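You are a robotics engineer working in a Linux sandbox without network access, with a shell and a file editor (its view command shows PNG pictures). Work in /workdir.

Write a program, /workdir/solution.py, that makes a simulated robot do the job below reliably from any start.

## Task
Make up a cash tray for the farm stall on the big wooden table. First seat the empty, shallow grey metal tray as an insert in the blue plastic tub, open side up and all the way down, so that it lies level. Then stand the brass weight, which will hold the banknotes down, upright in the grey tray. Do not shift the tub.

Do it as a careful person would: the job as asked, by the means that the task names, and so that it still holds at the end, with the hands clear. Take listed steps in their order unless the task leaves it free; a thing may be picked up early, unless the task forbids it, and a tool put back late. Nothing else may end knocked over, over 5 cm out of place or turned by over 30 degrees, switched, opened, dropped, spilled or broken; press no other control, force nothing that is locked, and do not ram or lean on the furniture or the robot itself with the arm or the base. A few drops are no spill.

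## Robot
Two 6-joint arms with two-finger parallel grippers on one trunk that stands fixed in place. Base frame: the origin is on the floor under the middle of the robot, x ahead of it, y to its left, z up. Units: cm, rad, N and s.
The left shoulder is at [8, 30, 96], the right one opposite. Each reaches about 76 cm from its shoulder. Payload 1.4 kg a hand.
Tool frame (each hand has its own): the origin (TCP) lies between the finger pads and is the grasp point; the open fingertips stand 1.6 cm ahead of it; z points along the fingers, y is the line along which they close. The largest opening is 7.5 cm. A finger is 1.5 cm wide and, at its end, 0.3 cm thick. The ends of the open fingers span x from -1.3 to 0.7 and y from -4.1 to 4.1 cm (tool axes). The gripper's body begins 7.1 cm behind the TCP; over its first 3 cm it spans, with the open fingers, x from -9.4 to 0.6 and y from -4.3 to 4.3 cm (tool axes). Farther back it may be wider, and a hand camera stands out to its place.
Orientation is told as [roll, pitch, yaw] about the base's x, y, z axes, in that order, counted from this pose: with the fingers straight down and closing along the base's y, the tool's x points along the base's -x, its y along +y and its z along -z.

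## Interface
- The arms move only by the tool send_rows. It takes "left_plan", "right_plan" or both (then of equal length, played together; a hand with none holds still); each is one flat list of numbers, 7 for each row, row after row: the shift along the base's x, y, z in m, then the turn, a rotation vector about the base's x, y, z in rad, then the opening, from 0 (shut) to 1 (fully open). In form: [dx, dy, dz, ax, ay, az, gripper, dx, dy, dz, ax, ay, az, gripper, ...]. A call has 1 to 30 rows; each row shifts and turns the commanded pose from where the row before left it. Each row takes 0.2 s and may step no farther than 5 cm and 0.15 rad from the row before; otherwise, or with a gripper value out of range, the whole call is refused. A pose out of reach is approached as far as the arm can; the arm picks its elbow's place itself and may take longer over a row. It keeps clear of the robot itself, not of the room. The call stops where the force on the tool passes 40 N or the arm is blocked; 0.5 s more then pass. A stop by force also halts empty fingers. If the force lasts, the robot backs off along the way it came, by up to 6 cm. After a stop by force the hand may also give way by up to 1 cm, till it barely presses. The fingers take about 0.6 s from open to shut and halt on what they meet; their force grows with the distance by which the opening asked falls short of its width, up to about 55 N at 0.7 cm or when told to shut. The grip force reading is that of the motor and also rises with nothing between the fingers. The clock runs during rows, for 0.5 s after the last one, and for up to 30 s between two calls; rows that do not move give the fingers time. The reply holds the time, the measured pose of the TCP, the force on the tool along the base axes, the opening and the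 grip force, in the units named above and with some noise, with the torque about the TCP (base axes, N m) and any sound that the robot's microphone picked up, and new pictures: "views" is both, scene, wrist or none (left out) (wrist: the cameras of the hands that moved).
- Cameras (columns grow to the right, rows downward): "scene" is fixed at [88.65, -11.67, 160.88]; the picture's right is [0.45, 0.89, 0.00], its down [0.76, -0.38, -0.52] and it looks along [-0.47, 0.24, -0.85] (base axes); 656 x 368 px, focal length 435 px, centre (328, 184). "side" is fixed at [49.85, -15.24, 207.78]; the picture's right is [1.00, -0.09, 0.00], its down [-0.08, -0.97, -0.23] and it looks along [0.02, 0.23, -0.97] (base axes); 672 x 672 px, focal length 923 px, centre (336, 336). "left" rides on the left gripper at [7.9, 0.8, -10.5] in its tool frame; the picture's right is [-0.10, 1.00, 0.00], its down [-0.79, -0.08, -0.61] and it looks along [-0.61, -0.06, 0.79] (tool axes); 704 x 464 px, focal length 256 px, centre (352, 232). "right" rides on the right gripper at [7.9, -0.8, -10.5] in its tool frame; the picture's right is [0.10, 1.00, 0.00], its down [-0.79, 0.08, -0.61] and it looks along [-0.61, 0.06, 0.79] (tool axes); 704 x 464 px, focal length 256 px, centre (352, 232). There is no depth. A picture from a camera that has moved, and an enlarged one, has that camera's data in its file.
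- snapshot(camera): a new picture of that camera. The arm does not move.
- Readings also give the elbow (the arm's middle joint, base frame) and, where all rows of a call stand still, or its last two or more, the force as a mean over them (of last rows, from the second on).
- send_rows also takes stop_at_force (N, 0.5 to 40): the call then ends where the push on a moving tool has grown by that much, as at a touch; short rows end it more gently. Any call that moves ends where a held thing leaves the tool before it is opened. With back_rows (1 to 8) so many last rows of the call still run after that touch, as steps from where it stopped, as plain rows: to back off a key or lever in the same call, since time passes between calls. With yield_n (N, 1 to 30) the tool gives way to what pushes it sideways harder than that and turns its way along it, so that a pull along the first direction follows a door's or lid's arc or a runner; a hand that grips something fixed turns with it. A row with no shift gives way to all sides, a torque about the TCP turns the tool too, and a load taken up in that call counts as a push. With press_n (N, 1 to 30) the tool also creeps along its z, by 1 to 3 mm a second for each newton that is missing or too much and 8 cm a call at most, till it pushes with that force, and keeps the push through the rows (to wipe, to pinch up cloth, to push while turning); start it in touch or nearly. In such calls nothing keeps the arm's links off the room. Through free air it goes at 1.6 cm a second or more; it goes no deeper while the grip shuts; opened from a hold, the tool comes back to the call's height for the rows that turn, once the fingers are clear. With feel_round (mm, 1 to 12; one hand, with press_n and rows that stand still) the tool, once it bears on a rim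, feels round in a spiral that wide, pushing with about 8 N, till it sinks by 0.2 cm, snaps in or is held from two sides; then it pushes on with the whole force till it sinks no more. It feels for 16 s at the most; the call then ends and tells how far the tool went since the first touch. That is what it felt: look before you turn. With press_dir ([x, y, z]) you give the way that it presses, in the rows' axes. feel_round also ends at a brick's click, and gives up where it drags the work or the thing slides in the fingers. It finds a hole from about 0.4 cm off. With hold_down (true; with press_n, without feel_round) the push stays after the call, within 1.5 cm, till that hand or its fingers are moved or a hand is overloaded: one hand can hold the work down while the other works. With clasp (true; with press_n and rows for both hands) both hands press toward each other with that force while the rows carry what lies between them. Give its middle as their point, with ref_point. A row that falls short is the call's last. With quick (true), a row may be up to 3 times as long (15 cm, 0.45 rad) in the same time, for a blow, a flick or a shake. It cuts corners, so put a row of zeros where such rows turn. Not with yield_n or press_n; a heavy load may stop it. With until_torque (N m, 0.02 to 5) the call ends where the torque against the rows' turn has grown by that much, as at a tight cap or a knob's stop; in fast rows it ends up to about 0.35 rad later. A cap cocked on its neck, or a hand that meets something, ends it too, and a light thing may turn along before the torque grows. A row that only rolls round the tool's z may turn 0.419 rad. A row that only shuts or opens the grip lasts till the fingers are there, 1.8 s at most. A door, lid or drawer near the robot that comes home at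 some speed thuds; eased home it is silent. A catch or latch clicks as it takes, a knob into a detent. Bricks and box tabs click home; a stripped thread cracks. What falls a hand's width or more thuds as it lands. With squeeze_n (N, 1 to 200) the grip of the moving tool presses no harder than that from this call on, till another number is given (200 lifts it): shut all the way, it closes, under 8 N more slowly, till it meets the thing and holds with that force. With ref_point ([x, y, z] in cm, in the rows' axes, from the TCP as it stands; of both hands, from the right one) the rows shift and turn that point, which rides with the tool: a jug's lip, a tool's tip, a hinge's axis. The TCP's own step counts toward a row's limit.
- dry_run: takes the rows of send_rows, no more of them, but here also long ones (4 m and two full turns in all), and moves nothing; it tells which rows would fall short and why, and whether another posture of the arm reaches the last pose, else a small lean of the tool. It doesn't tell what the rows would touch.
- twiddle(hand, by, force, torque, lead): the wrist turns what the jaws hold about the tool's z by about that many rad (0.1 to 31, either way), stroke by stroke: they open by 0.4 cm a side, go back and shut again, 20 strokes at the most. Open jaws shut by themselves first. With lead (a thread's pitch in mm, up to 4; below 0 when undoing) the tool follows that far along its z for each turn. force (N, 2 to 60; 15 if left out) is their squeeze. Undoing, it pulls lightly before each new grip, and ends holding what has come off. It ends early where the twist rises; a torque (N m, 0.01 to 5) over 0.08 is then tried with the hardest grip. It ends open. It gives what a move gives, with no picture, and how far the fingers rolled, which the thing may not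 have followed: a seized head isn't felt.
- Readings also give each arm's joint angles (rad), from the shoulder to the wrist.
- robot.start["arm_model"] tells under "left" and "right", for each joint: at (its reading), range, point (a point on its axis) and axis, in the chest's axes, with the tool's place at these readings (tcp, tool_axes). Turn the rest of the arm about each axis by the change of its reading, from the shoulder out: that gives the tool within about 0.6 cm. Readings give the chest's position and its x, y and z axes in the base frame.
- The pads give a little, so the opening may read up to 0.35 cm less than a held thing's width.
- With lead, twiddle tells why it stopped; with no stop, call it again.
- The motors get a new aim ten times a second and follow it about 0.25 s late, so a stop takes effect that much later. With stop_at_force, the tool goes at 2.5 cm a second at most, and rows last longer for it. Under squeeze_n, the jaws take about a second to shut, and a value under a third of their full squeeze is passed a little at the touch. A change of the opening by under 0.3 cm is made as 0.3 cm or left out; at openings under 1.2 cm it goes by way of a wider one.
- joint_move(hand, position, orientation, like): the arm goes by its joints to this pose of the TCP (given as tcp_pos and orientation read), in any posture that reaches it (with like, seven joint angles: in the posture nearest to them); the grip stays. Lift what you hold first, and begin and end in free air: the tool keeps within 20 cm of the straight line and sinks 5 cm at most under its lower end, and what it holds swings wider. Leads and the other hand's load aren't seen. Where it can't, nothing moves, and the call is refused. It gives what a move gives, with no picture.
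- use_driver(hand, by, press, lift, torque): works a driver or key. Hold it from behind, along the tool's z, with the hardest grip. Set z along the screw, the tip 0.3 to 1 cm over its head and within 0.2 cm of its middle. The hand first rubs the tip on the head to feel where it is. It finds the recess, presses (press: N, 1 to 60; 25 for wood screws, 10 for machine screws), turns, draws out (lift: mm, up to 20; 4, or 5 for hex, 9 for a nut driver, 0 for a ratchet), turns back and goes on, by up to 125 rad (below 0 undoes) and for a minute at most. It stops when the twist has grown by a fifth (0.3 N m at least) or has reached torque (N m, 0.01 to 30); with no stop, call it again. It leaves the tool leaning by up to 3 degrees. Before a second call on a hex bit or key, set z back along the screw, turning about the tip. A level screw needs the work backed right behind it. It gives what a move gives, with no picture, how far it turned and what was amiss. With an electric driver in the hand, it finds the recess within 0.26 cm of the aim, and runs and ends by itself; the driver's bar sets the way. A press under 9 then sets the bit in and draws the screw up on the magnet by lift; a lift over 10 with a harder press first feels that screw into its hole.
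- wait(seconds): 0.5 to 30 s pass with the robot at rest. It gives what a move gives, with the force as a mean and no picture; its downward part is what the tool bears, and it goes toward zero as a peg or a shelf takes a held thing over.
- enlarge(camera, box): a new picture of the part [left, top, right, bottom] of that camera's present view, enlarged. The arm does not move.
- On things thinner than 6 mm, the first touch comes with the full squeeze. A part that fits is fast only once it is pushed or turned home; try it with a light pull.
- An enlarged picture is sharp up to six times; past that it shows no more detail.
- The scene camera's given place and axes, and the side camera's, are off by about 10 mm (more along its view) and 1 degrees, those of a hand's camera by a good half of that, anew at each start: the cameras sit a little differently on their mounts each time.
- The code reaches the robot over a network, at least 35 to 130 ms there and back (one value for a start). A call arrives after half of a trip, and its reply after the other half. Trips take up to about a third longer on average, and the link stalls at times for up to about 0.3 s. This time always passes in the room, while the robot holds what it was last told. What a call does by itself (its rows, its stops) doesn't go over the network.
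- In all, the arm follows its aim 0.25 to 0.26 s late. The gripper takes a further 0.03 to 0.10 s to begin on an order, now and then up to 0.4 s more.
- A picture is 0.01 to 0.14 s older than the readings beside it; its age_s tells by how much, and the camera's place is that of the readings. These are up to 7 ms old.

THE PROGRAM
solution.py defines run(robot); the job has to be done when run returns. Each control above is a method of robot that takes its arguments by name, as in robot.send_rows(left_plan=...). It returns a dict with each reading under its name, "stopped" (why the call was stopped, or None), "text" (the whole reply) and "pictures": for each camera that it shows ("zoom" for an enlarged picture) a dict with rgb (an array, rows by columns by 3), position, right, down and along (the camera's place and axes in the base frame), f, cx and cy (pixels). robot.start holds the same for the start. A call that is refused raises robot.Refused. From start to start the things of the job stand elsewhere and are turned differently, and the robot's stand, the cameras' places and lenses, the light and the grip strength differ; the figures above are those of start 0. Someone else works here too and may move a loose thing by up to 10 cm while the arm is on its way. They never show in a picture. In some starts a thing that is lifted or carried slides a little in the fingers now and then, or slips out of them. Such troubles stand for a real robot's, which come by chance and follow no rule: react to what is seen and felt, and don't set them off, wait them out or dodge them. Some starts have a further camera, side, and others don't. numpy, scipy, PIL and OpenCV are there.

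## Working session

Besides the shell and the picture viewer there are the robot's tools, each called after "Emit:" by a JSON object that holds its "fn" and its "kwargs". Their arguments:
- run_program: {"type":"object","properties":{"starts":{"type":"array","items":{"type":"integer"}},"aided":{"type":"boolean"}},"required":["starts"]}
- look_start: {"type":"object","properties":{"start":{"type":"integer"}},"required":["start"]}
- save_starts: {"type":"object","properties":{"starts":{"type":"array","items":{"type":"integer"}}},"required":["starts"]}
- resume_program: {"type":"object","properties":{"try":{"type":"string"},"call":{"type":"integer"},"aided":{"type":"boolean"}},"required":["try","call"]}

Start 0 reads:
clock: 0.0
left_tcp_pos: [32.14, 30.67, 101.57]
left_orientation: [-0.007, -0.005, -0.009]
left_force: [0.4, -0.7, 0.2]
left_wrist_torque: [0.03, 0.0, 0.0]
left_opening: 7.5
left_finger_force: 0.0
left_joint angles: [-0.024, 0.131, 0.0, 1.543, 1.463, 1.564, -0.033]
left_elbow: [11.4, 30.09, 122.19]
right_tcp_pos: [26.8, -5.41, 101.52]
right_orientation: [0.0, -0.005, 0.004]
right_force: [-0.5, 0.1, -0.5]
right_wrist_torque: [-0.01, 0.0, 0.0]
right_opening: 7.5
right_finger_force: 0.0
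right_joint angles: [0.775, 0.321, 0.0, 1.309, 1.508, 1.574, 0.771]
right_elbow: [13.4, -22.8, 121.0]
chest position: [0.02, -0.01, 95.98]
chest axes: [[1.0, 0.0004, 0.0], [-0.0004, 1.0, 0.0], [0.0, 0.0, 1.0]]
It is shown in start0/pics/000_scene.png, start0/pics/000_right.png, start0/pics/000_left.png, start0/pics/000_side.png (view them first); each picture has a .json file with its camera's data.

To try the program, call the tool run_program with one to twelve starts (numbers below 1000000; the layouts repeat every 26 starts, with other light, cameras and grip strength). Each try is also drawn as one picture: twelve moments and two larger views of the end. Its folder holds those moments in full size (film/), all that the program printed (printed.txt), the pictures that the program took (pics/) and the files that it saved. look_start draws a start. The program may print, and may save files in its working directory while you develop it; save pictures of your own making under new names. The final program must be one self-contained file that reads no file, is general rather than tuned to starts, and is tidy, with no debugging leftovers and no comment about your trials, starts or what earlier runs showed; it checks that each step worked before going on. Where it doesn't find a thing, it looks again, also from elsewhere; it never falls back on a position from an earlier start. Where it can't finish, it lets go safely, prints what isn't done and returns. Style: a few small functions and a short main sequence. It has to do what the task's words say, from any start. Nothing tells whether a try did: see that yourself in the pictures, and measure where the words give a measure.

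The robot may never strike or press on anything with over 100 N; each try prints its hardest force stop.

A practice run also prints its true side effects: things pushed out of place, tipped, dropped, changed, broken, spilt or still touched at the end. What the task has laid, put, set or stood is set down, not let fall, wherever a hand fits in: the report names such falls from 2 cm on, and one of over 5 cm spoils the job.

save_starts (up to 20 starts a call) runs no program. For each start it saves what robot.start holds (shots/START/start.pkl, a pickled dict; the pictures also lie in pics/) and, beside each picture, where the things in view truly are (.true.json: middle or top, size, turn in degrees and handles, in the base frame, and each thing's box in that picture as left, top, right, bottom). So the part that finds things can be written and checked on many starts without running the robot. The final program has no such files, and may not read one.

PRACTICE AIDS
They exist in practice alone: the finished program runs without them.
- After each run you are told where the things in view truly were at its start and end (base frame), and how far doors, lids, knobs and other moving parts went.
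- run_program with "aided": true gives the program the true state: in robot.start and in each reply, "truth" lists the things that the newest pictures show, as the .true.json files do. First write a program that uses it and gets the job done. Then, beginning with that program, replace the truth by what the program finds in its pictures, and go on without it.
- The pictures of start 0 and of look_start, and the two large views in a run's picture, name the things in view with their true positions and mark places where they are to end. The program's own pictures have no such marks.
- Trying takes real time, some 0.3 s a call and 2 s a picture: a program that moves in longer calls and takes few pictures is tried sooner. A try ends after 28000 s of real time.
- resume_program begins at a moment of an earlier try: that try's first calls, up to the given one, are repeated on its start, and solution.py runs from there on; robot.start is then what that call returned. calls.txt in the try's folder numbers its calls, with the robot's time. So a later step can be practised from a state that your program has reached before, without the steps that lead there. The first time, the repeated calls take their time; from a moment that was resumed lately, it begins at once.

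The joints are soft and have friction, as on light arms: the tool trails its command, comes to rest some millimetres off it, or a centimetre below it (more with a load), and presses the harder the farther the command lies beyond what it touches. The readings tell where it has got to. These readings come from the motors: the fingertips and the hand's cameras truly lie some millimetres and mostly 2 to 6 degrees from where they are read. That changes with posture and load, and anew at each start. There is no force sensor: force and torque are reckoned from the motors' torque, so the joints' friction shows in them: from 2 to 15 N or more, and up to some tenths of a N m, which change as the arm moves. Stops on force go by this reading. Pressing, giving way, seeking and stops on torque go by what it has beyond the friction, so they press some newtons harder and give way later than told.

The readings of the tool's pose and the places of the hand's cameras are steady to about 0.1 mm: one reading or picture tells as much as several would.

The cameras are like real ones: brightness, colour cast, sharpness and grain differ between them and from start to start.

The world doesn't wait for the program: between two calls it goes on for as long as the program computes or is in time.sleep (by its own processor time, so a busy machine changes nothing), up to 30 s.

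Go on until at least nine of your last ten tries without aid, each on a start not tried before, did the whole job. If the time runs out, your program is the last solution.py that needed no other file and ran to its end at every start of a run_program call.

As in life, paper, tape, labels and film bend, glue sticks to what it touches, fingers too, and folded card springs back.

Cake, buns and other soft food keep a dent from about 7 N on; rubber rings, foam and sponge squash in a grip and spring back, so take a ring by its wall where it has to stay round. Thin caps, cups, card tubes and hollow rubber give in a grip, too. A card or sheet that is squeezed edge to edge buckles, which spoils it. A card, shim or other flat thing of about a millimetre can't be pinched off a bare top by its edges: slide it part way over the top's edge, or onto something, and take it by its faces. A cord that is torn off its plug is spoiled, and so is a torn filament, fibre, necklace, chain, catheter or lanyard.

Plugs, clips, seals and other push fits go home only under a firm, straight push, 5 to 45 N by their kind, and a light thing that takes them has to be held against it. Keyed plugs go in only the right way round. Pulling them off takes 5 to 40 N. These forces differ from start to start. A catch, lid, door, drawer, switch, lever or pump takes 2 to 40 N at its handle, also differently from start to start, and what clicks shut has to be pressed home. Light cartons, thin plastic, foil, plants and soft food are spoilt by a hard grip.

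```bash
cd /workdir; ls -laR . | head -50; cat start0/pics/*.json; nproc; free -g; python3 -c "import cv2, scipy, numpy; print(cv2.__version__, scipy.__version__, numpy.__version__)"; python3 --version
```

```text
.:
total 16
drwxr-xr-x  4 agent agent 4096 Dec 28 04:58 .
drwxr-xr-x 22 root  root  4096 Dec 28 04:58 ..
drwxr-xr-x  2 agent agent 4096 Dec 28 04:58 pics
drwxr-xr-x  3 agent agent 4096 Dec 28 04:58 start0

./pics:
total 8
drwxr-xr-x 2 agent agent 4096 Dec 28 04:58 .
drwxr-xr-x 4 agent agent 4096 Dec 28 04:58 ..

./start0:
total 12
drwxr-xr-x 3 agent agent 4096 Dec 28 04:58 .
drwxr-xr-x 4 agent agent 4096 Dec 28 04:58 ..
drwxr-xr-x 2 agent agent 4096 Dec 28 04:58 pics

./start0/pics:
total 1876
drwxr-xr-x 2 agent agent   4096 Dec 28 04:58 .
drwxr-xr-x 3 agent agent   4096 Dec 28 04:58 ..
-rw-r--r-- 1 agent agent    194 Jan  1  1970 000_left.json
-rw-r--r-- 1 agent agent 471995 Jan  1  1970 000_left.png
-rw-r--r-- 1 agent agent    197 Jan  1  1970 000_right.json
-rw-r--r-- 1 agent agent 458567 Jan  1  1970 000_right.png
-rw-r--r-- 1 agent agent    195 Jan  1  1970 000_scene.json
-rw-r--r-- 1 agent agent 339903 Jan  1  1970 000_scene.png
-rw-r--r-- 1 agent agent    197 Jan  1  1970 000_side.json
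-rw-r--r-- 1 agent agent 620388 Jan  1  1970 000_side.png
{"position": [24.18, 31.62, 112.04], "right": [0.105, 0.9944, -0.0067], "down": [0.7831, -0.0786, 0.6169], "along": [0.6129, -0.07, -0.787], "f": 255.6, "cx": 352.0, "cy": 232.0, "age_s": 0.019}{"position": [18.84, -6.18, 111.94], "right": [-0.1006, 0.9949, -0.0016], "down": [0.7842, 0.0803, 0.6152], "along": [0.6123, 0.0607, -0.7883], "f": 255.6, "cx": 352.0, "cy": 232.0, "age_s": 0.047}{"position": [88.65, -11.67, 160.88], "right": [0.4504, 0.8928, 0.0], "down": [0.7603, -0.3835, -0.5243], "along": [-0.4681, 0.2361, -0.8515], "f": 435.4, "cx": 328.0, "cy": 184.0, "age_s": 0.03}{"position": [49.85, -15.24, 207.78], "right": [0.9963, -0.0857, 0.0], "down": [-0.0835, -0.9705, -0.2262], "along": [0.0194, 0.2254, -0.9741], "f": 923.2, "cx": 336.0, "cy": 336.0, "age_s": 0.039}2
               total        used        free      shared  buff/cache   available
Mem:               3           0           3           0           0           3
Swap:              0           0           0
4.12.0 1.16.1 2.3.5
Python 3.13.15
```

View /workdir/start0/pics/000_scene.png

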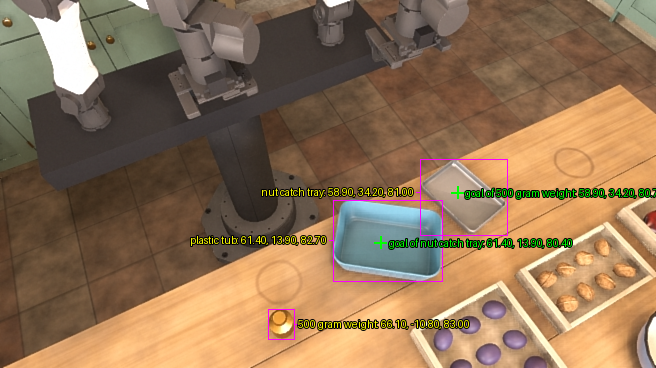

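View /workdir/start0/pics/000_right.png

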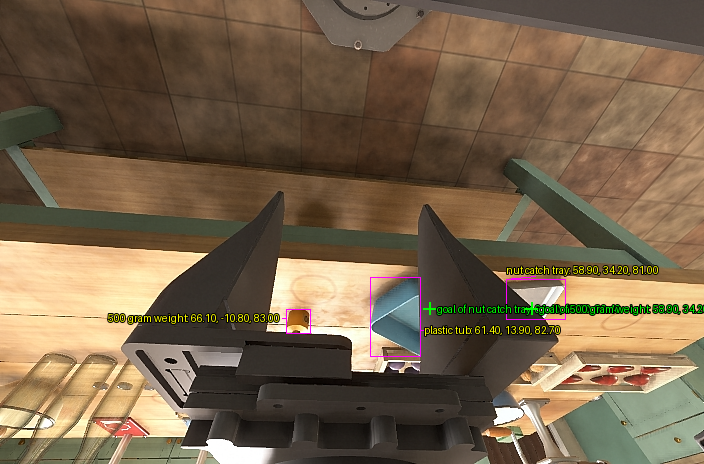

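View /workdir/start0/pics/000_left.png

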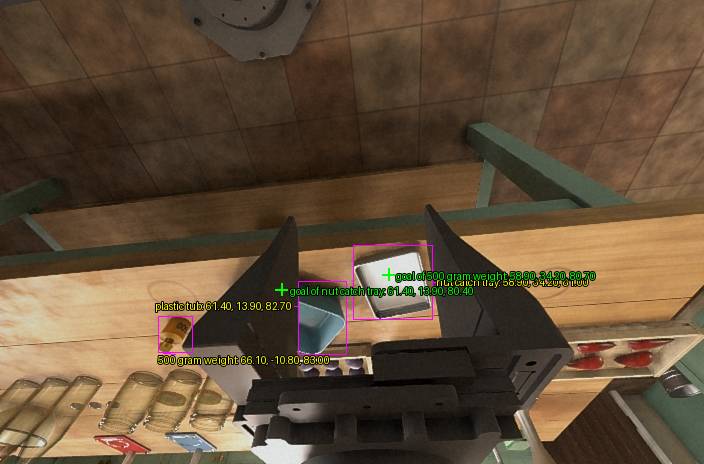

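View /workdir/start0/pics/000_side.png

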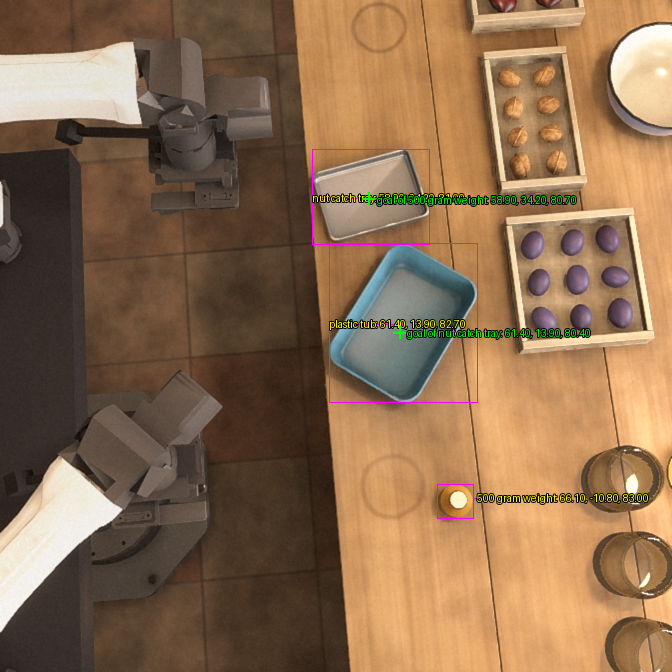

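Emit:
{"fn": "save_starts", "kwargs": {"starts": [0,1,2,3,4,5,6,7,8,9,10,11,12]}}

```text
shots/0: start.pkl, pics/000_scene.true.json, pics/000_right.true.json, pics/000_left.true.json, pics/000_side.true.json
shots/1: start.pkl, pics/000_scene.true.json, pics/000_right.true.json, pics/000_left.true.json, pics/000_side.true.json
shots/2: start.pkl, pics/000_scene.true.json, pics/000_right.true.json, pics/000_left.true.json, pics/000_side.true.json
shots/3: start.pkl, pics/000_scene.true.json, pics/000_right.true.json, pics/000_left.true.json, pics/000_side.true.json
shots/4: start.pkl, pics/000_scene.true.json, pics/000_right.true.json, pics/000_left.true.json, pics/000_side.true.json
shots/5: start.pkl, pics/000_scene.true.json, pics/000_right.true.json, pics/000_left.true.json, pics/000_side.true.json
shots/6: start.pkl, pics/000_scene.true.json, pics/000_right.true.json, pics/000_left.true.json, pics/000_side.true.json
shots/7: start.pkl, pics/000_scene.true.json, pics/000_right.true.json, pics/000_left.true.json, pics/000_side.true.json
shots/8: start.pkl, pics/000_scene.true.json, pics/000_right.true.json, pics/000_left.true.json, pics/000_side.true.json
shots/9: start.pkl, pics/000_scene.true.json, pics/000_right.true.json, pics/000_left.true.json, pics/000_side.true.json
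shots/10: start.pkl, pics/000_scene.true.json, pics/000_right.true.json, pics/000_left.true.json, pics/000_side.true.json
shots/11: start.pkl, pics/000_scene.true.json, pics/000_right.true.json, pics/000_left.true.json, pics/000_side.true.json
shots/12: start.pkl, pics/000_scene.true.json, pics/000_right.true.json, pics/000_left.true.json, pics/000_side.true.json
```

```bash
cd /workdir; ls shots/*/pics | head -40; cat shots/0/pics/000_scene.true.json; echo; cat shots/1/pics/000_side.true.json; python3 -c "
import pickle
d=pickle.load(open('shots/0/start.pkl','rb'))
for k,v in d.items():
    if k=='pictures':
        for c,p in v.items(): print(c,{a:(b.shape if hasattr(b,'shape') else b) for a,b in p.items()})
    else: print(k,repr(v))
"
```

```text
shots/0/pics:
000_left.json
000_left.png
000_left.true.json
000_right.json
000_right.png
000_right.true.json
000_scene.json
000_scene.png
000_scene.true.json
000_side.json
000_side.png
000_side.true.json

shots/1/pics:
000_left.json
000_left.png
000_left.true.json
000_right.json
000_right.png
000_right.true.json
000_scene.json
000_scene.png
000_scene.true.json
000_side.json
000_side.png
000_side.true.json

shots/10/pics:
000_left.json
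000_left.png
000_left.true.json
000_right.json
000_right.png
000_right.true.json
000_scene.json
000_scene.png
000_scene.true.json
000_side.json
000_side.png
{"time_s": 0.0, "things": [{"name": "nut catch tray", "centre": [58.9, 34.2, 81.0], "size": [11.0, 15.0, 2.0], "yaw": 101.0, "tilt": 0, "foot_top_z": [80.0, 82.0], "box": [420, 159, 507, 235]}, {"name": "blue tray", "top": [61.4, 13.9, 80.4], "size": [17.4, 11.4], "yaw": 54.0}, {"name": "500 gram weight", "centre": [66.1, -10.8, 83.0], "size": [4.3, 4.3, 5.9], "yaw": -161.0, "tilt": 0, "foot_top_z": [80.0, 85.9], "box": [268, 309, 294, 339]}, {"name": "plastic tub", "centre": [61.4, 13.9, 82.7], "size": [20.0, 14.0, 5.5], "yaw": 54.0, "tilt": 0, "foot_top_z": [80.0, 85.5], "box": [333, 200, 442, 281]}]}
{"time_s": 0.0, "things": [{"name": "nut catch tray", "centre": [59.8, 42.0, 81.0], "size": [11.0, 15.0, 2.0], "yaw": 174.0, "tilt": 0, "foot_top_z": [80.0, 82.0], "box": [60, 334, 168, 429]}, {"name": "blue tray", "top": [56.7, 7.8, 80.4], "size": [17.4, 11.4], "yaw": -129.0}, {"name": "500 gram weight", "centre": [48.1, -11.9, 83.0], "size": [4.3, 4.3, 5.9], "yaw": -130.0, "tilt": 0, "foot_top_z": [80.0, 85.9], "box": [419, 267, 447, 297]}, {"name": "plastic tub", "centre": [56.7, 7.8, 82.7], "size": [20.0, 14.0, 5.5], "yaw": -129.0, "tilt": 0, "foot_top_z": [80.0, 85.5], "box": [239, 242, 369, 339]}, {"name": "empty jar", "centre": [83.0, -26.0, 85.7], "size": [8.4, 8.2, 11.4], "yaw": 90.0, "tilt": 0, "foot_top_z": [80.0, 91.4], "box": [374, 32, 426, 106]}, {"name": "empty jar", "centre": [83.0, -37.0, 85.7], "size": [8.4, 8.2, 11.4], "yaw": 90.0, "tilt": 0, "foot_top_z": [80.0, 91.4], "box": [427, 3, 480, 78]}]}stopped None
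text 'clock: 0.0\nleft_tcp_pos: [32.14, 30.67, 101.57]\nleft_orientation: [-0.007, -0.005, -0.009]\nleft_force: [0.4, -0.7, 0.2]\nleft_wrist_torque: [0.03, 0.0, 0.0]\nleft_opening: 7.5\nleft_finger_force: 0.0\nleft_joint angles: [-0.024, 0.131, 0.0, 1.543, 1.463, 1.564, -0.033]\nleft_elbow: [11.4, 30.09, 122.19]\nright_tcp_pos: [26.8, -5.41, 101.52]\nright_orientation: [0.0, -0.005, 0.004]\nright_force: [-0.5, 0.1, -0.5]\nright_wrist_torque: [-0.01, 0.0, 0.0]\nright_opening: 7.5\nright_finger_force: 0.0\nright_joint angles: [0.775, 0.321, 0.0, 1.309, 1.508, 1.574, 0.771]\nright_elbow: [13.4, -22.8, 121.0]\nchest position: [0.02, -0.01, 95.98]\nchest axes: [[1.0, 0.0004, 0.0], [-0.0004, 1.0, 0.0], [0.0, 0.0, 1.0]]'
clock 0.0
left_tcp_pos [32.14, 30.67, 101.57]
left_orientation [-0.007, -0.005, -0.009]
left_force [0.4, -0.7, 0.2]
left_wrist_torque [0.03, 0.0, 0.0]
left_opening 7.5
left_finger_force 0.0
left_joint angles [-0.024, 0.131, 0.0, 1.543, 1.463, 1.564, -0.033]
left_elbow [11.4, 30.09, 122.19]
right_tcp_pos [26.8, -5.41, 101.52]
right_orientation [0.0, -0.005, 0.004]
right_force [-0.5, 0.1, -0.5]
right_wrist_torque [-0.01, 0.0, 0.0]
right_opening 7.5
right_finger_force 0.0
right_joint angles [0.775, 0.321, 0.0, 1.309, 1.508, 1.574, 0.771]
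right_elbow [13.4, -22.8, 121.0]
chest position [0.02, -0.01, 95.98]
chest axes [[1.0, 0.0004, 0.0], [-0.0004, 1.0, 0.0], [0.0, 0.0, 1.0]]
scene {'position': (3,), 'right': (3,), 'down': (3,), 'along': (3,), 'f': 435.4, 'cx': 328.0, 'cy': 184.0, 'age_s': 0.03, 'rgb': (368, 656, 3)}
right {'position': (3,), 'right': (3,), 'down': (3,), 'along': (3,), 'f': 255.6, 'cx': 352.0, 'cy': 232.0, 'age_s': 0.047, 'rgb': (464, 704, 3)}
left {'position': (3,), 'right': (3,), 'down': (3,), 'along': (3,), 'f': 255.6, 'cx': 352.0, 'cy': 232.0, 'age_s': 0.019, 'rgb': (464, 704, 3)}
side {'position': (3,), 'right': (3,), 'down': (3,), 'along': (3,), 'f': 923.2, 'cx': 336.0, 'cy': 336.0, 'age_s': 0.039, 'rgb': (672, 672, 3)}
arm_model {'left': {'at': [-0.02409, 0.13107, 0.0, 1.54287, 1.46206, 1.56434, -0.03229], 'range': [[-2.58309, 3.01942], [-1.53589, 2.05949], [0.0, 0.0], [0.03491, 3.05433], [-1.53589, 1.53589], [0.03491, 3.10669], [-2.05949, 2.05949]], 'point': [[6.0, 30.0, -4.09], [8.0, 30.05, 0.0], [8.0, 30.05, 0.0], [11.45, 30.13, 26.17], [36.43, 30.73, 29.62], [40.42, 30.83, 22.24], [36.49, 30.71, 18.69]], 'axis': [[0.0, 0.0, -1.0], [-0.024, 0.9997, 0.0], [0.0, 0.0, 0.0], [-0.024, 0.9997, 0.0], [-0.024, 0.9997, 0.0], [0.9997, 0.024, 0.0054], [-0.0056, 0.0064, 1.0]], 'slides': [False, False, False, False, False, False, False], 'tcp': [32.16, 30.66, 5.56], 'tool_axes': [[-1.0, 0.0083, -0.0056], [0.0084, 0.9999, -0.0063], [0.0056, -0.0064, -1.0]]}, 'right': {'at': [0.77475, 0.32132, 0.0, 1.30935, 1.50814, 1.57411, 0.77231], 'range': [[-2.58309, 3.01942], [-1.53589, 2.05949], [0.0, 0.0], [0.03491, 3.05433], [-1.53589, 1.53589], [0.03491, 3.10669], [-2.05949, 2.05949]], 'point': [[6.0, -30.0, -4.09], [7.43, -28.6, 0.0], [7.43, -28.6, 0.0], [13.38, -22.77, 25.05], [31.12, -5.41, 29.57],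 [33.96, -2.63, 22.19], [31.15, -5.39, 18.64]], 'axis': [[0.0, 0.0, 1.0], [-0.6996, 0.7146, 0.0], [0.0, 0.0, 0.0], [-0.6996, 0.7146, 0.0], [-0.6996, 0.7146, 0.0], [-0.7146, -0.6996, -0.0029], [0.0044, -0.0003, -1.0]], 'slides': [False, False, False, False, False, False, False], 'tcp': [26.81, -5.41, 5.53], 'tool_axes': [[-1.0, -0.0026, -0.0044], [-0.0026, 1.0, -0.0003], [0.0044, -0.0003, -1.0]]}}
```

```bash
cd /workdir; cat > lay.py <<'E'
import json,glob,pickle,sys
import numpy as np
from PIL import Image
ids=sorted(int(x.split('/')[1]) for x in glob.glob('shots/*'))
for s in ids:
    d=pickle.load(open(f'shots/{s}/start.pkl','rb'))
    T={}
    for f in glob.glob(f'shots/{s}/pics/*.true.json'):
        for t in json.load(open(f))['things']:
            T.setdefault(t['name'],t)
    print(s,[k for k in d if isinstance(d[k],dict) and 'rgb' in d[k]], 'L',d['left_tcp_pos'],'R',d['right_tcp_pos'], 'scene',d['scene']['position'],d['scene']['f'],d['scene']['rgb'].shape)
    for n,t in T.items():
        if n in('nut catch tray','500 gram weight','plastic tub') : print('    ',n,t.get('centre'),t['size'],t['yaw'])
    print('    others',[ (n,t.get('centre')) for n,t in T.items() if n not in('nut catch tray','500 gram weight','plastic tub','blue tray')])
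E
python3 lay.py
python3 -c "
from PIL import Image
import pickle
W=Image.new('RGB',(656*3,368*4))
for i in range(12):
    d=pickle.load(open(f'shots/{i+1}/start.pkl','rb'))
    W.paste(Image.fromarray(d['scene']['rgb']).resize((656,368)),((i%3)*656,(i//3)*368))
W.save('m.png')
"
```

```text
Traceback (most recent call last):
  File "/workdir/lay.py", line 11, in <module>
    print(s,[k for k in d if isinstance(d[k],dict) and 'rgb' in d[k]], 'L',d['left_tcp_pos'],'R',d['right_tcp_pos'], 'scene',d['scene']['position'],d['scene']['f'],d['scene']['rgb'].shape)
                                                                                                                             ~^^^^^^^^^
KeyError: 'scene'
Traceback (most recent call last):
  File "<string>", line 7, in <module>
    W.paste(Image.fromarray(d['scene']['rgb']).resize((656,368)),((i%3)*656,(i//3)*368))
                            ~^^^^^^^^^
KeyError: 'scene'
```

View /workdir/m.png

```text
The path /workdir/m.png does not exist. Please provide a valid path.
```

```bash
cd /workdir; sed -i "s/d\['scene'\]/d['pictures']['scene']/g; s/\[k for k in d if isinstance(d\[k\],dict) and 'rgb' in d\[k\]\]/list(d['pictures'])/" lay.py; python3 lay.py
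python3 -c "
from PIL import Image
import pickle
W=Image.new('RGB',(656*3,368*4))
for i in range(12):
    d=pickle.load(open(f'shots/{i+1}/start.pkl','rb'))
    W.paste(Image.fromarray(d['pictures']['scene']['rgb']).resize((656,368)),((i%3)*656,(i//3)*368))
W.save('m.png')
"
```

```text
0 ['scene', 'right', 'left', 'side'] L [32.14, 30.67, 101.57] R [26.8, -5.41, 101.52] scene [ 88.65 -11.67 160.88] 435.4 (368, 656, 3)
     nut catch tray [58.9, 34.2, 81.0] [11.0, 15.0, 2.0] 101.0
     500 gram weight [66.1, -10.8, 83.0] [4.3, 4.3, 5.9] -161.0
     plastic tub [61.4, 13.9, 82.7] [20.0, 14.0, 5.5] 54.0
    others []
1 ['scene', 'right', 'left', 'side'] L [26.4, 29.25, 101.48] R [39.79, -29.76, 88.48] scene [ 94.19  38.87 164.3 ] 409.2 (368, 656, 3)
     nut catch tray [59.8, 42.0, 81.0] [11.0, 15.0, 2.0] 174.0
     500 gram weight [48.1, -11.9, 83.0] [4.3, 4.3, 5.9] -130.0
     plastic tub [56.7, 7.8, 82.7] [20.0, 14.0, 5.5] -129.0
    others [('empty jar', [83.0, -26.0, 85.7])]
2 ['scene', 'right', 'left', 'side'] L [23.28, 49.21, 101.45] R [26.72, -5.12, 101.55] scene [115.09  28.15 157.  ] 431.0 (368, 656, 3)
     nut catch tray [67.6, 28.7, 81.0] [11.0, 15.0, 2.0] 73.0
     500 gram weight [47.6, -18.8, 83.0] [4.3, 4.3, 5.9] 108.0
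     plastic tub [59.6, 0.0, 82.7] [20.0, 14.0, 5.5] -60.0
    others []
3 ['scene', 'right', 'left', 'side'] L [22.92, 49.77, 101.41] R [26.57, -5.66, 101.59] scene [106.07 -40.42 144.34] 505.5 (368, 656, 3)
     nut catch tray [62.5, 34.1, 81.0] [11.0, 15.0, 2.0] 140.0
     500 gram weight [55.8, -26.7, 83.0] [4.3, 4.3, 5.9] -44.0
     plastic tub [58.8, 3.9, 82.7] [20.0, 14.0, 5.5] 125.0
    others []
4 ['scene', 'right', 'left', 'side'] L [20.56, 52.29, 101.5] R [39.59, -29.98, 88.65] scene [ 70.66  68.53 166.21] 331.7 (368, 656, 3)
     nut catch tray [64.0, 44.7, 81.0] [11.0, 15.0, 2.0] -123.0
     500 gram weight [58.6, -22.7, 83.0] [4.3, 4.3, 5.9] 117.0
    others []
5 ['scene', 'right', 'left', 'side'] L [21.18, 51.44, 101.44] R [26.79, -4.73, 101.56] scene [ 63.99 -40.   165.58] 421.6 (368, 656, 3)
     nut catch tray [58.2, 38.5, 81.0] [11.0, 15.0, 2.0] 18.0
     500 gram weight [50.2, -20.4, 83.0] [4.3, 4.3, 5.9] -30.0
     plastic tub [54.4, 5.7, 82.7] [20.0, 14.0, 5.5] -103.0
    others []
6 ['scene', 'right', 'left', 'side'] L [32.76, 28.21, 101.55] R [26.4, -6.54, 101.59] scene [128.91  67.16 164.85] 505.5 (368, 656, 3)
     nut catch tray [62.6, 32.5, 81.0] [11.0, 15.0, 2.0] 30.0
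     500 gram weight [47.3, -16.0, 83.0] [4.3, 4.3, 5.9] 11.0
     plastic tub [61.5, 9.5, 82.7] [20.0, 14.0, 5.5] -89.0
    others []
7 ['scene', 'right', 'left', 'side'] L [23.6, 49.04, 101.38] R [25.97, -8.72, 101.58] scene [ 59.06 -46.36 158.85] 412.9 (368, 656, 3)
     nut catch tray [49.9, 26.4, 81.0] [11.0, 15.0, 2.0] -2.0
     500 gram weight [56.4, -20.8, 83.0] [4.3, 4.3, 5.9] 81.0
     plastic tub [58.8, 0.2, 82.7] [20.0, 14.0, 5.5] -61.0
    others []
8 ['scene', 'right', 'left', 'side'] L [21.26, 50.97, 101.26] R [26.62, -5.55, 101.58] scene [105.89  -4.46 154.72] 505.5 (368, 656, 3)
     nut catch tray [55.2, 31.4, 81.0] [11.0, 15.0, 2.0] 143.0
     500 gram weight [48.5, -14.4, 83.0] [4.3, 4.3, 5.9] -120.0
     plastic tub [58.1, 10.3, 82.7] [20.0, 14.0, 5.5] -6.0
    others []
9 ['scene', 'right', 'left', 'side'] L [24.06, 49.28, 101.49] R [25.84, -9.12, 101.57] scene [ 81.96 -35.88 160.9 ] 437.8 (368, 656, 3)
     nut catch tray [57.7, 26.0, 81.0] [11.0, 15.0, 2.0] 155.0
     500 gram weight [56.7, -23.7, 83.0] [4.3, 4.3, 5.9] -128.0
     plastic tub [55.4, 2.6, 82.7] [20.0, 14.0, 5.5] 176.0
    others []
10 ['scene', 'right', 'left', 'side'] L [21.54, 50.73, 101.36] R [26.84, -4.38, 101.58] scene [ 93.87  68.46 140.91] 505.5 (368, 656, 3)
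     nut catch tray [58.5, 30.0, 81.0] [11.0, 15.0, 2.0] 142.0
     500 gram weight [53.0, -8.4, 83.0] [4.3, 4.3, 5.9] -8.0
     plastic tub [57.9, 6.8, 82.7] [20.0, 14.0, 5.5] 24.0
    others []
11 ['scene', 'right', 'left', 'side'] L [27.49, 44.56, 101.31] R [30.22, -14.36, 101.56] scene [101.98  44.29 157.42] 505.5 (368, 656, 3)
     nut catch tray [61.0, 15.4, 81.0] [11.0, 15.0, 2.0] -154.0
     500 gram weight [57.8, -37.7, 83.0] [4.3, 4.3, 5.9] -55.0
     plastic tub [58.8, -12.7, 82.7] [20.0, 14.0, 5.5] 92.0
    others []
12 ['scene', 'right', 'left', 'side'] L [26.24, 45.93, 101.25] R [25.04, -10.82, 101.47] scene [ 68.77  53.88 169.49] 424.3 (368, 656, 3)
     nut catch tray [60.9, 20.0, 81.0] [11.0, 15.0, 2.0] 33.0
     500 gram weight [54.1, -30.2, 83.0] [4.3, 4.3, 5.9] 66.0
     plastic tub [57.8, -11.9, 82.7] [20.0, 14.0, 5.5] 168.0
    others []
```

View /workdir/m.png

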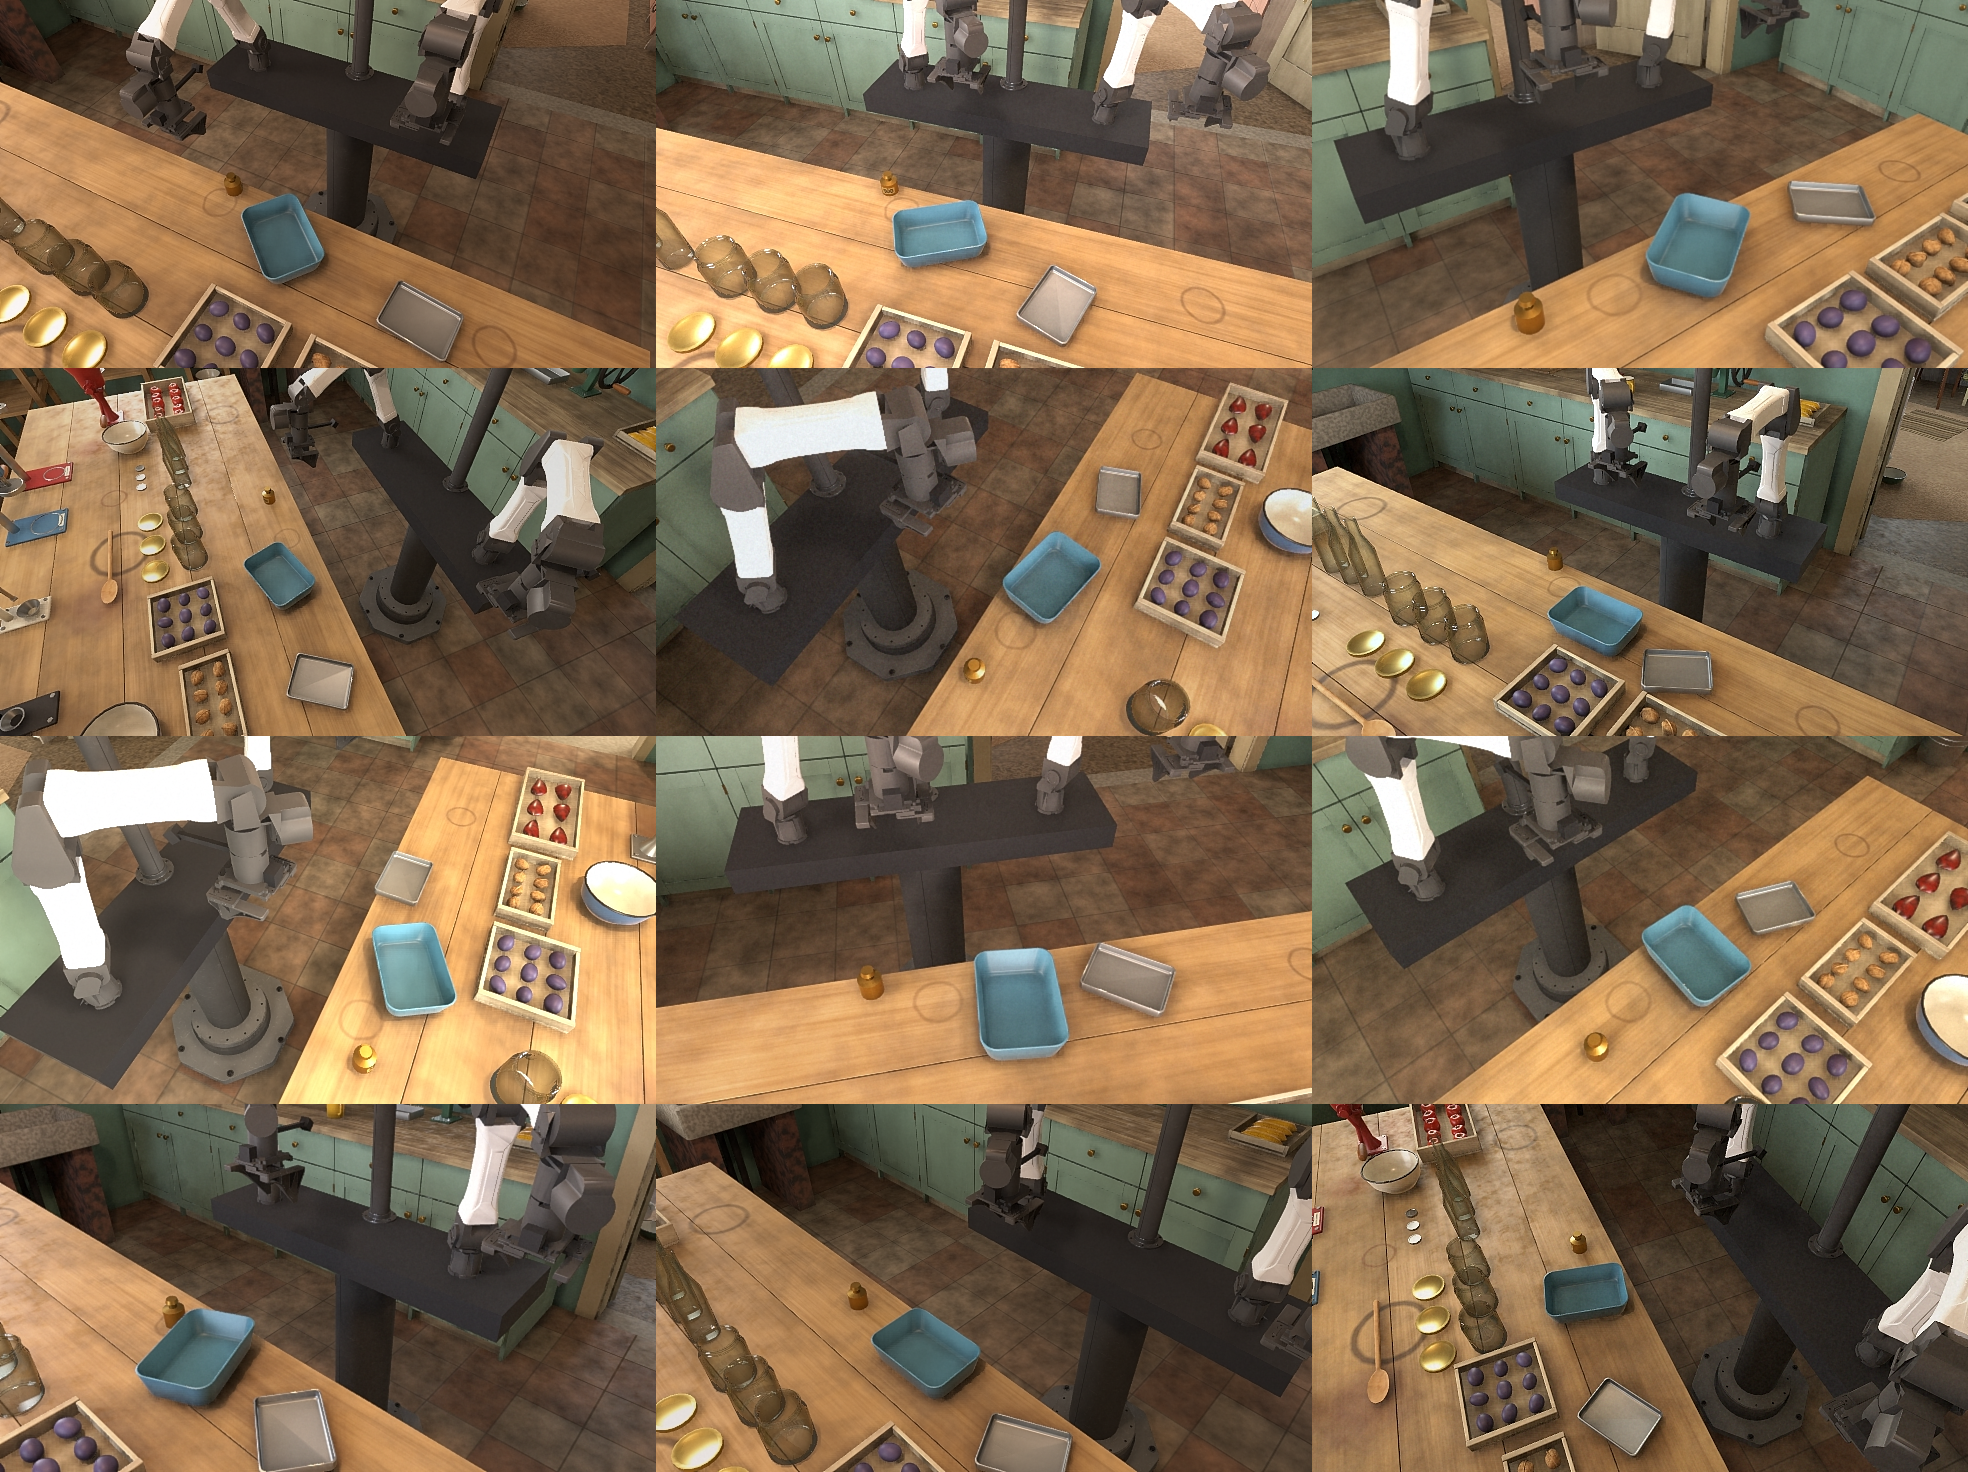

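```bash
cd /workdir; python3 -c "
from PIL import Image
import pickle
W=Image.new('RGB',(500*4,500*3))
for i in range(12):
    d=pickle.load(open(f'shots/{i+1}/start.pkl','rb'))
    p=d['pictures']['side']; print(i+1,p['position'],p['along'],p['f'],p['rgb'].shape, d['pictures']['left']['f'], d['pictures']['left']['rgb'].shape)
    W.paste(Image.fromarray(p['rgb']).resize((500,500)),((i%4)*500,(i//4)*500))
W.save('m.png')
d=pickle.load(open(f'shots/0/start.pkl','rb'))
Image.fromarray(d['pictures']['side']['rgb']).crop((290,130,500,540)).resize((630,1230),Image.BICUBIC).save('m2.png')
"; cat shots/4/pics/000_scene.true.json
```

```text
1 [ 22.26  23.03 217.27] [ 0.183  -0.1059 -0.9774] 836.8 (672, 672, 3) 255.6 (464, 704, 3)
2 [ 47.48 -14.44 182.9 ] [-0.0407  0.2025 -0.9784] 753.4 (672, 672, 3) 255.6 (464, 704, 3)
3 [ 11.15   9.57 180.18] [ 0.3644 -0.0254 -0.9309] 525.6 (672, 672, 3) 255.6 (464, 704, 3)
4 [ 67.53 -12.44 184.14] [-0.098   0.2497 -0.9634] 697.4 (672, 672, 3) 255.6 (464, 704, 3)
5 [ 35.05   8.34 185.55] [ 0.0998 -0.0305 -0.9945] 577.1 (672, 672, 3) 255.6 (464, 704, 3)
6 [ 52.54   6.75 182.78] [-0.0971 -0.0375 -0.9946] 691.9 (672, 672, 3) 255.6 (464, 704, 3)
7 [ 20.71   5.94 179.64] [ 0.2432  0.0656 -0.9677] 540.0 (672, 672, 3) 255.6 (464, 704, 3)
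8 [ 43.56   5.6  183.43] [-0.0326  0.0967 -0.9948] 579.3 (672, 672, 3) 255.6 (464, 704, 3)
9 [ 10.13  -3.74 213.61] [ 0.2706  0.1216 -0.955 ] 759.5 (672, 672, 3) 255.6 (464, 704, 3)
10 [ 59.66   8.93 178.67] [-2.396e-01  9.000e-04 -9.709e-01] 578.5 (672, 672, 3) 255.6 (464, 704, 3)
11 [ 16.28   3.87 182.68] [ 0.3383 -0.0162 -0.9409] 540.4 (672, 672, 3) 255.6 (464, 704, 3)
12 [ 56.57  13.31 220.87] [-0.0924 -0.1454 -0.985 ] 923.2 (672, 672, 3) 255.6 (464, 704, 3)
{"time_s": 0.0, "things": [{"name": "nut catch tray", "centre": [64.0, 44.7, 81.0], "size": [11.0, 15.0, 2.0], "yaw": -123.0, "tilt": 0, "foot_top_z": [80.0, 82.0], "box": [287, 285, 354, 343]}, {"name": "blue tray", "top": [64.9, 12.5, 80.4], "size": [17.4, 11.4], "yaw": 108.0}, {"name": "500 gram weight", "centre": [58.6, -22.7, 83.0], "size": [4.3, 4.3, 5.9], "yaw": 117.0, "tilt": 0, "foot_top_z": [80.0, 85.9], "box": [262, 118, 276, 137]}]}
```

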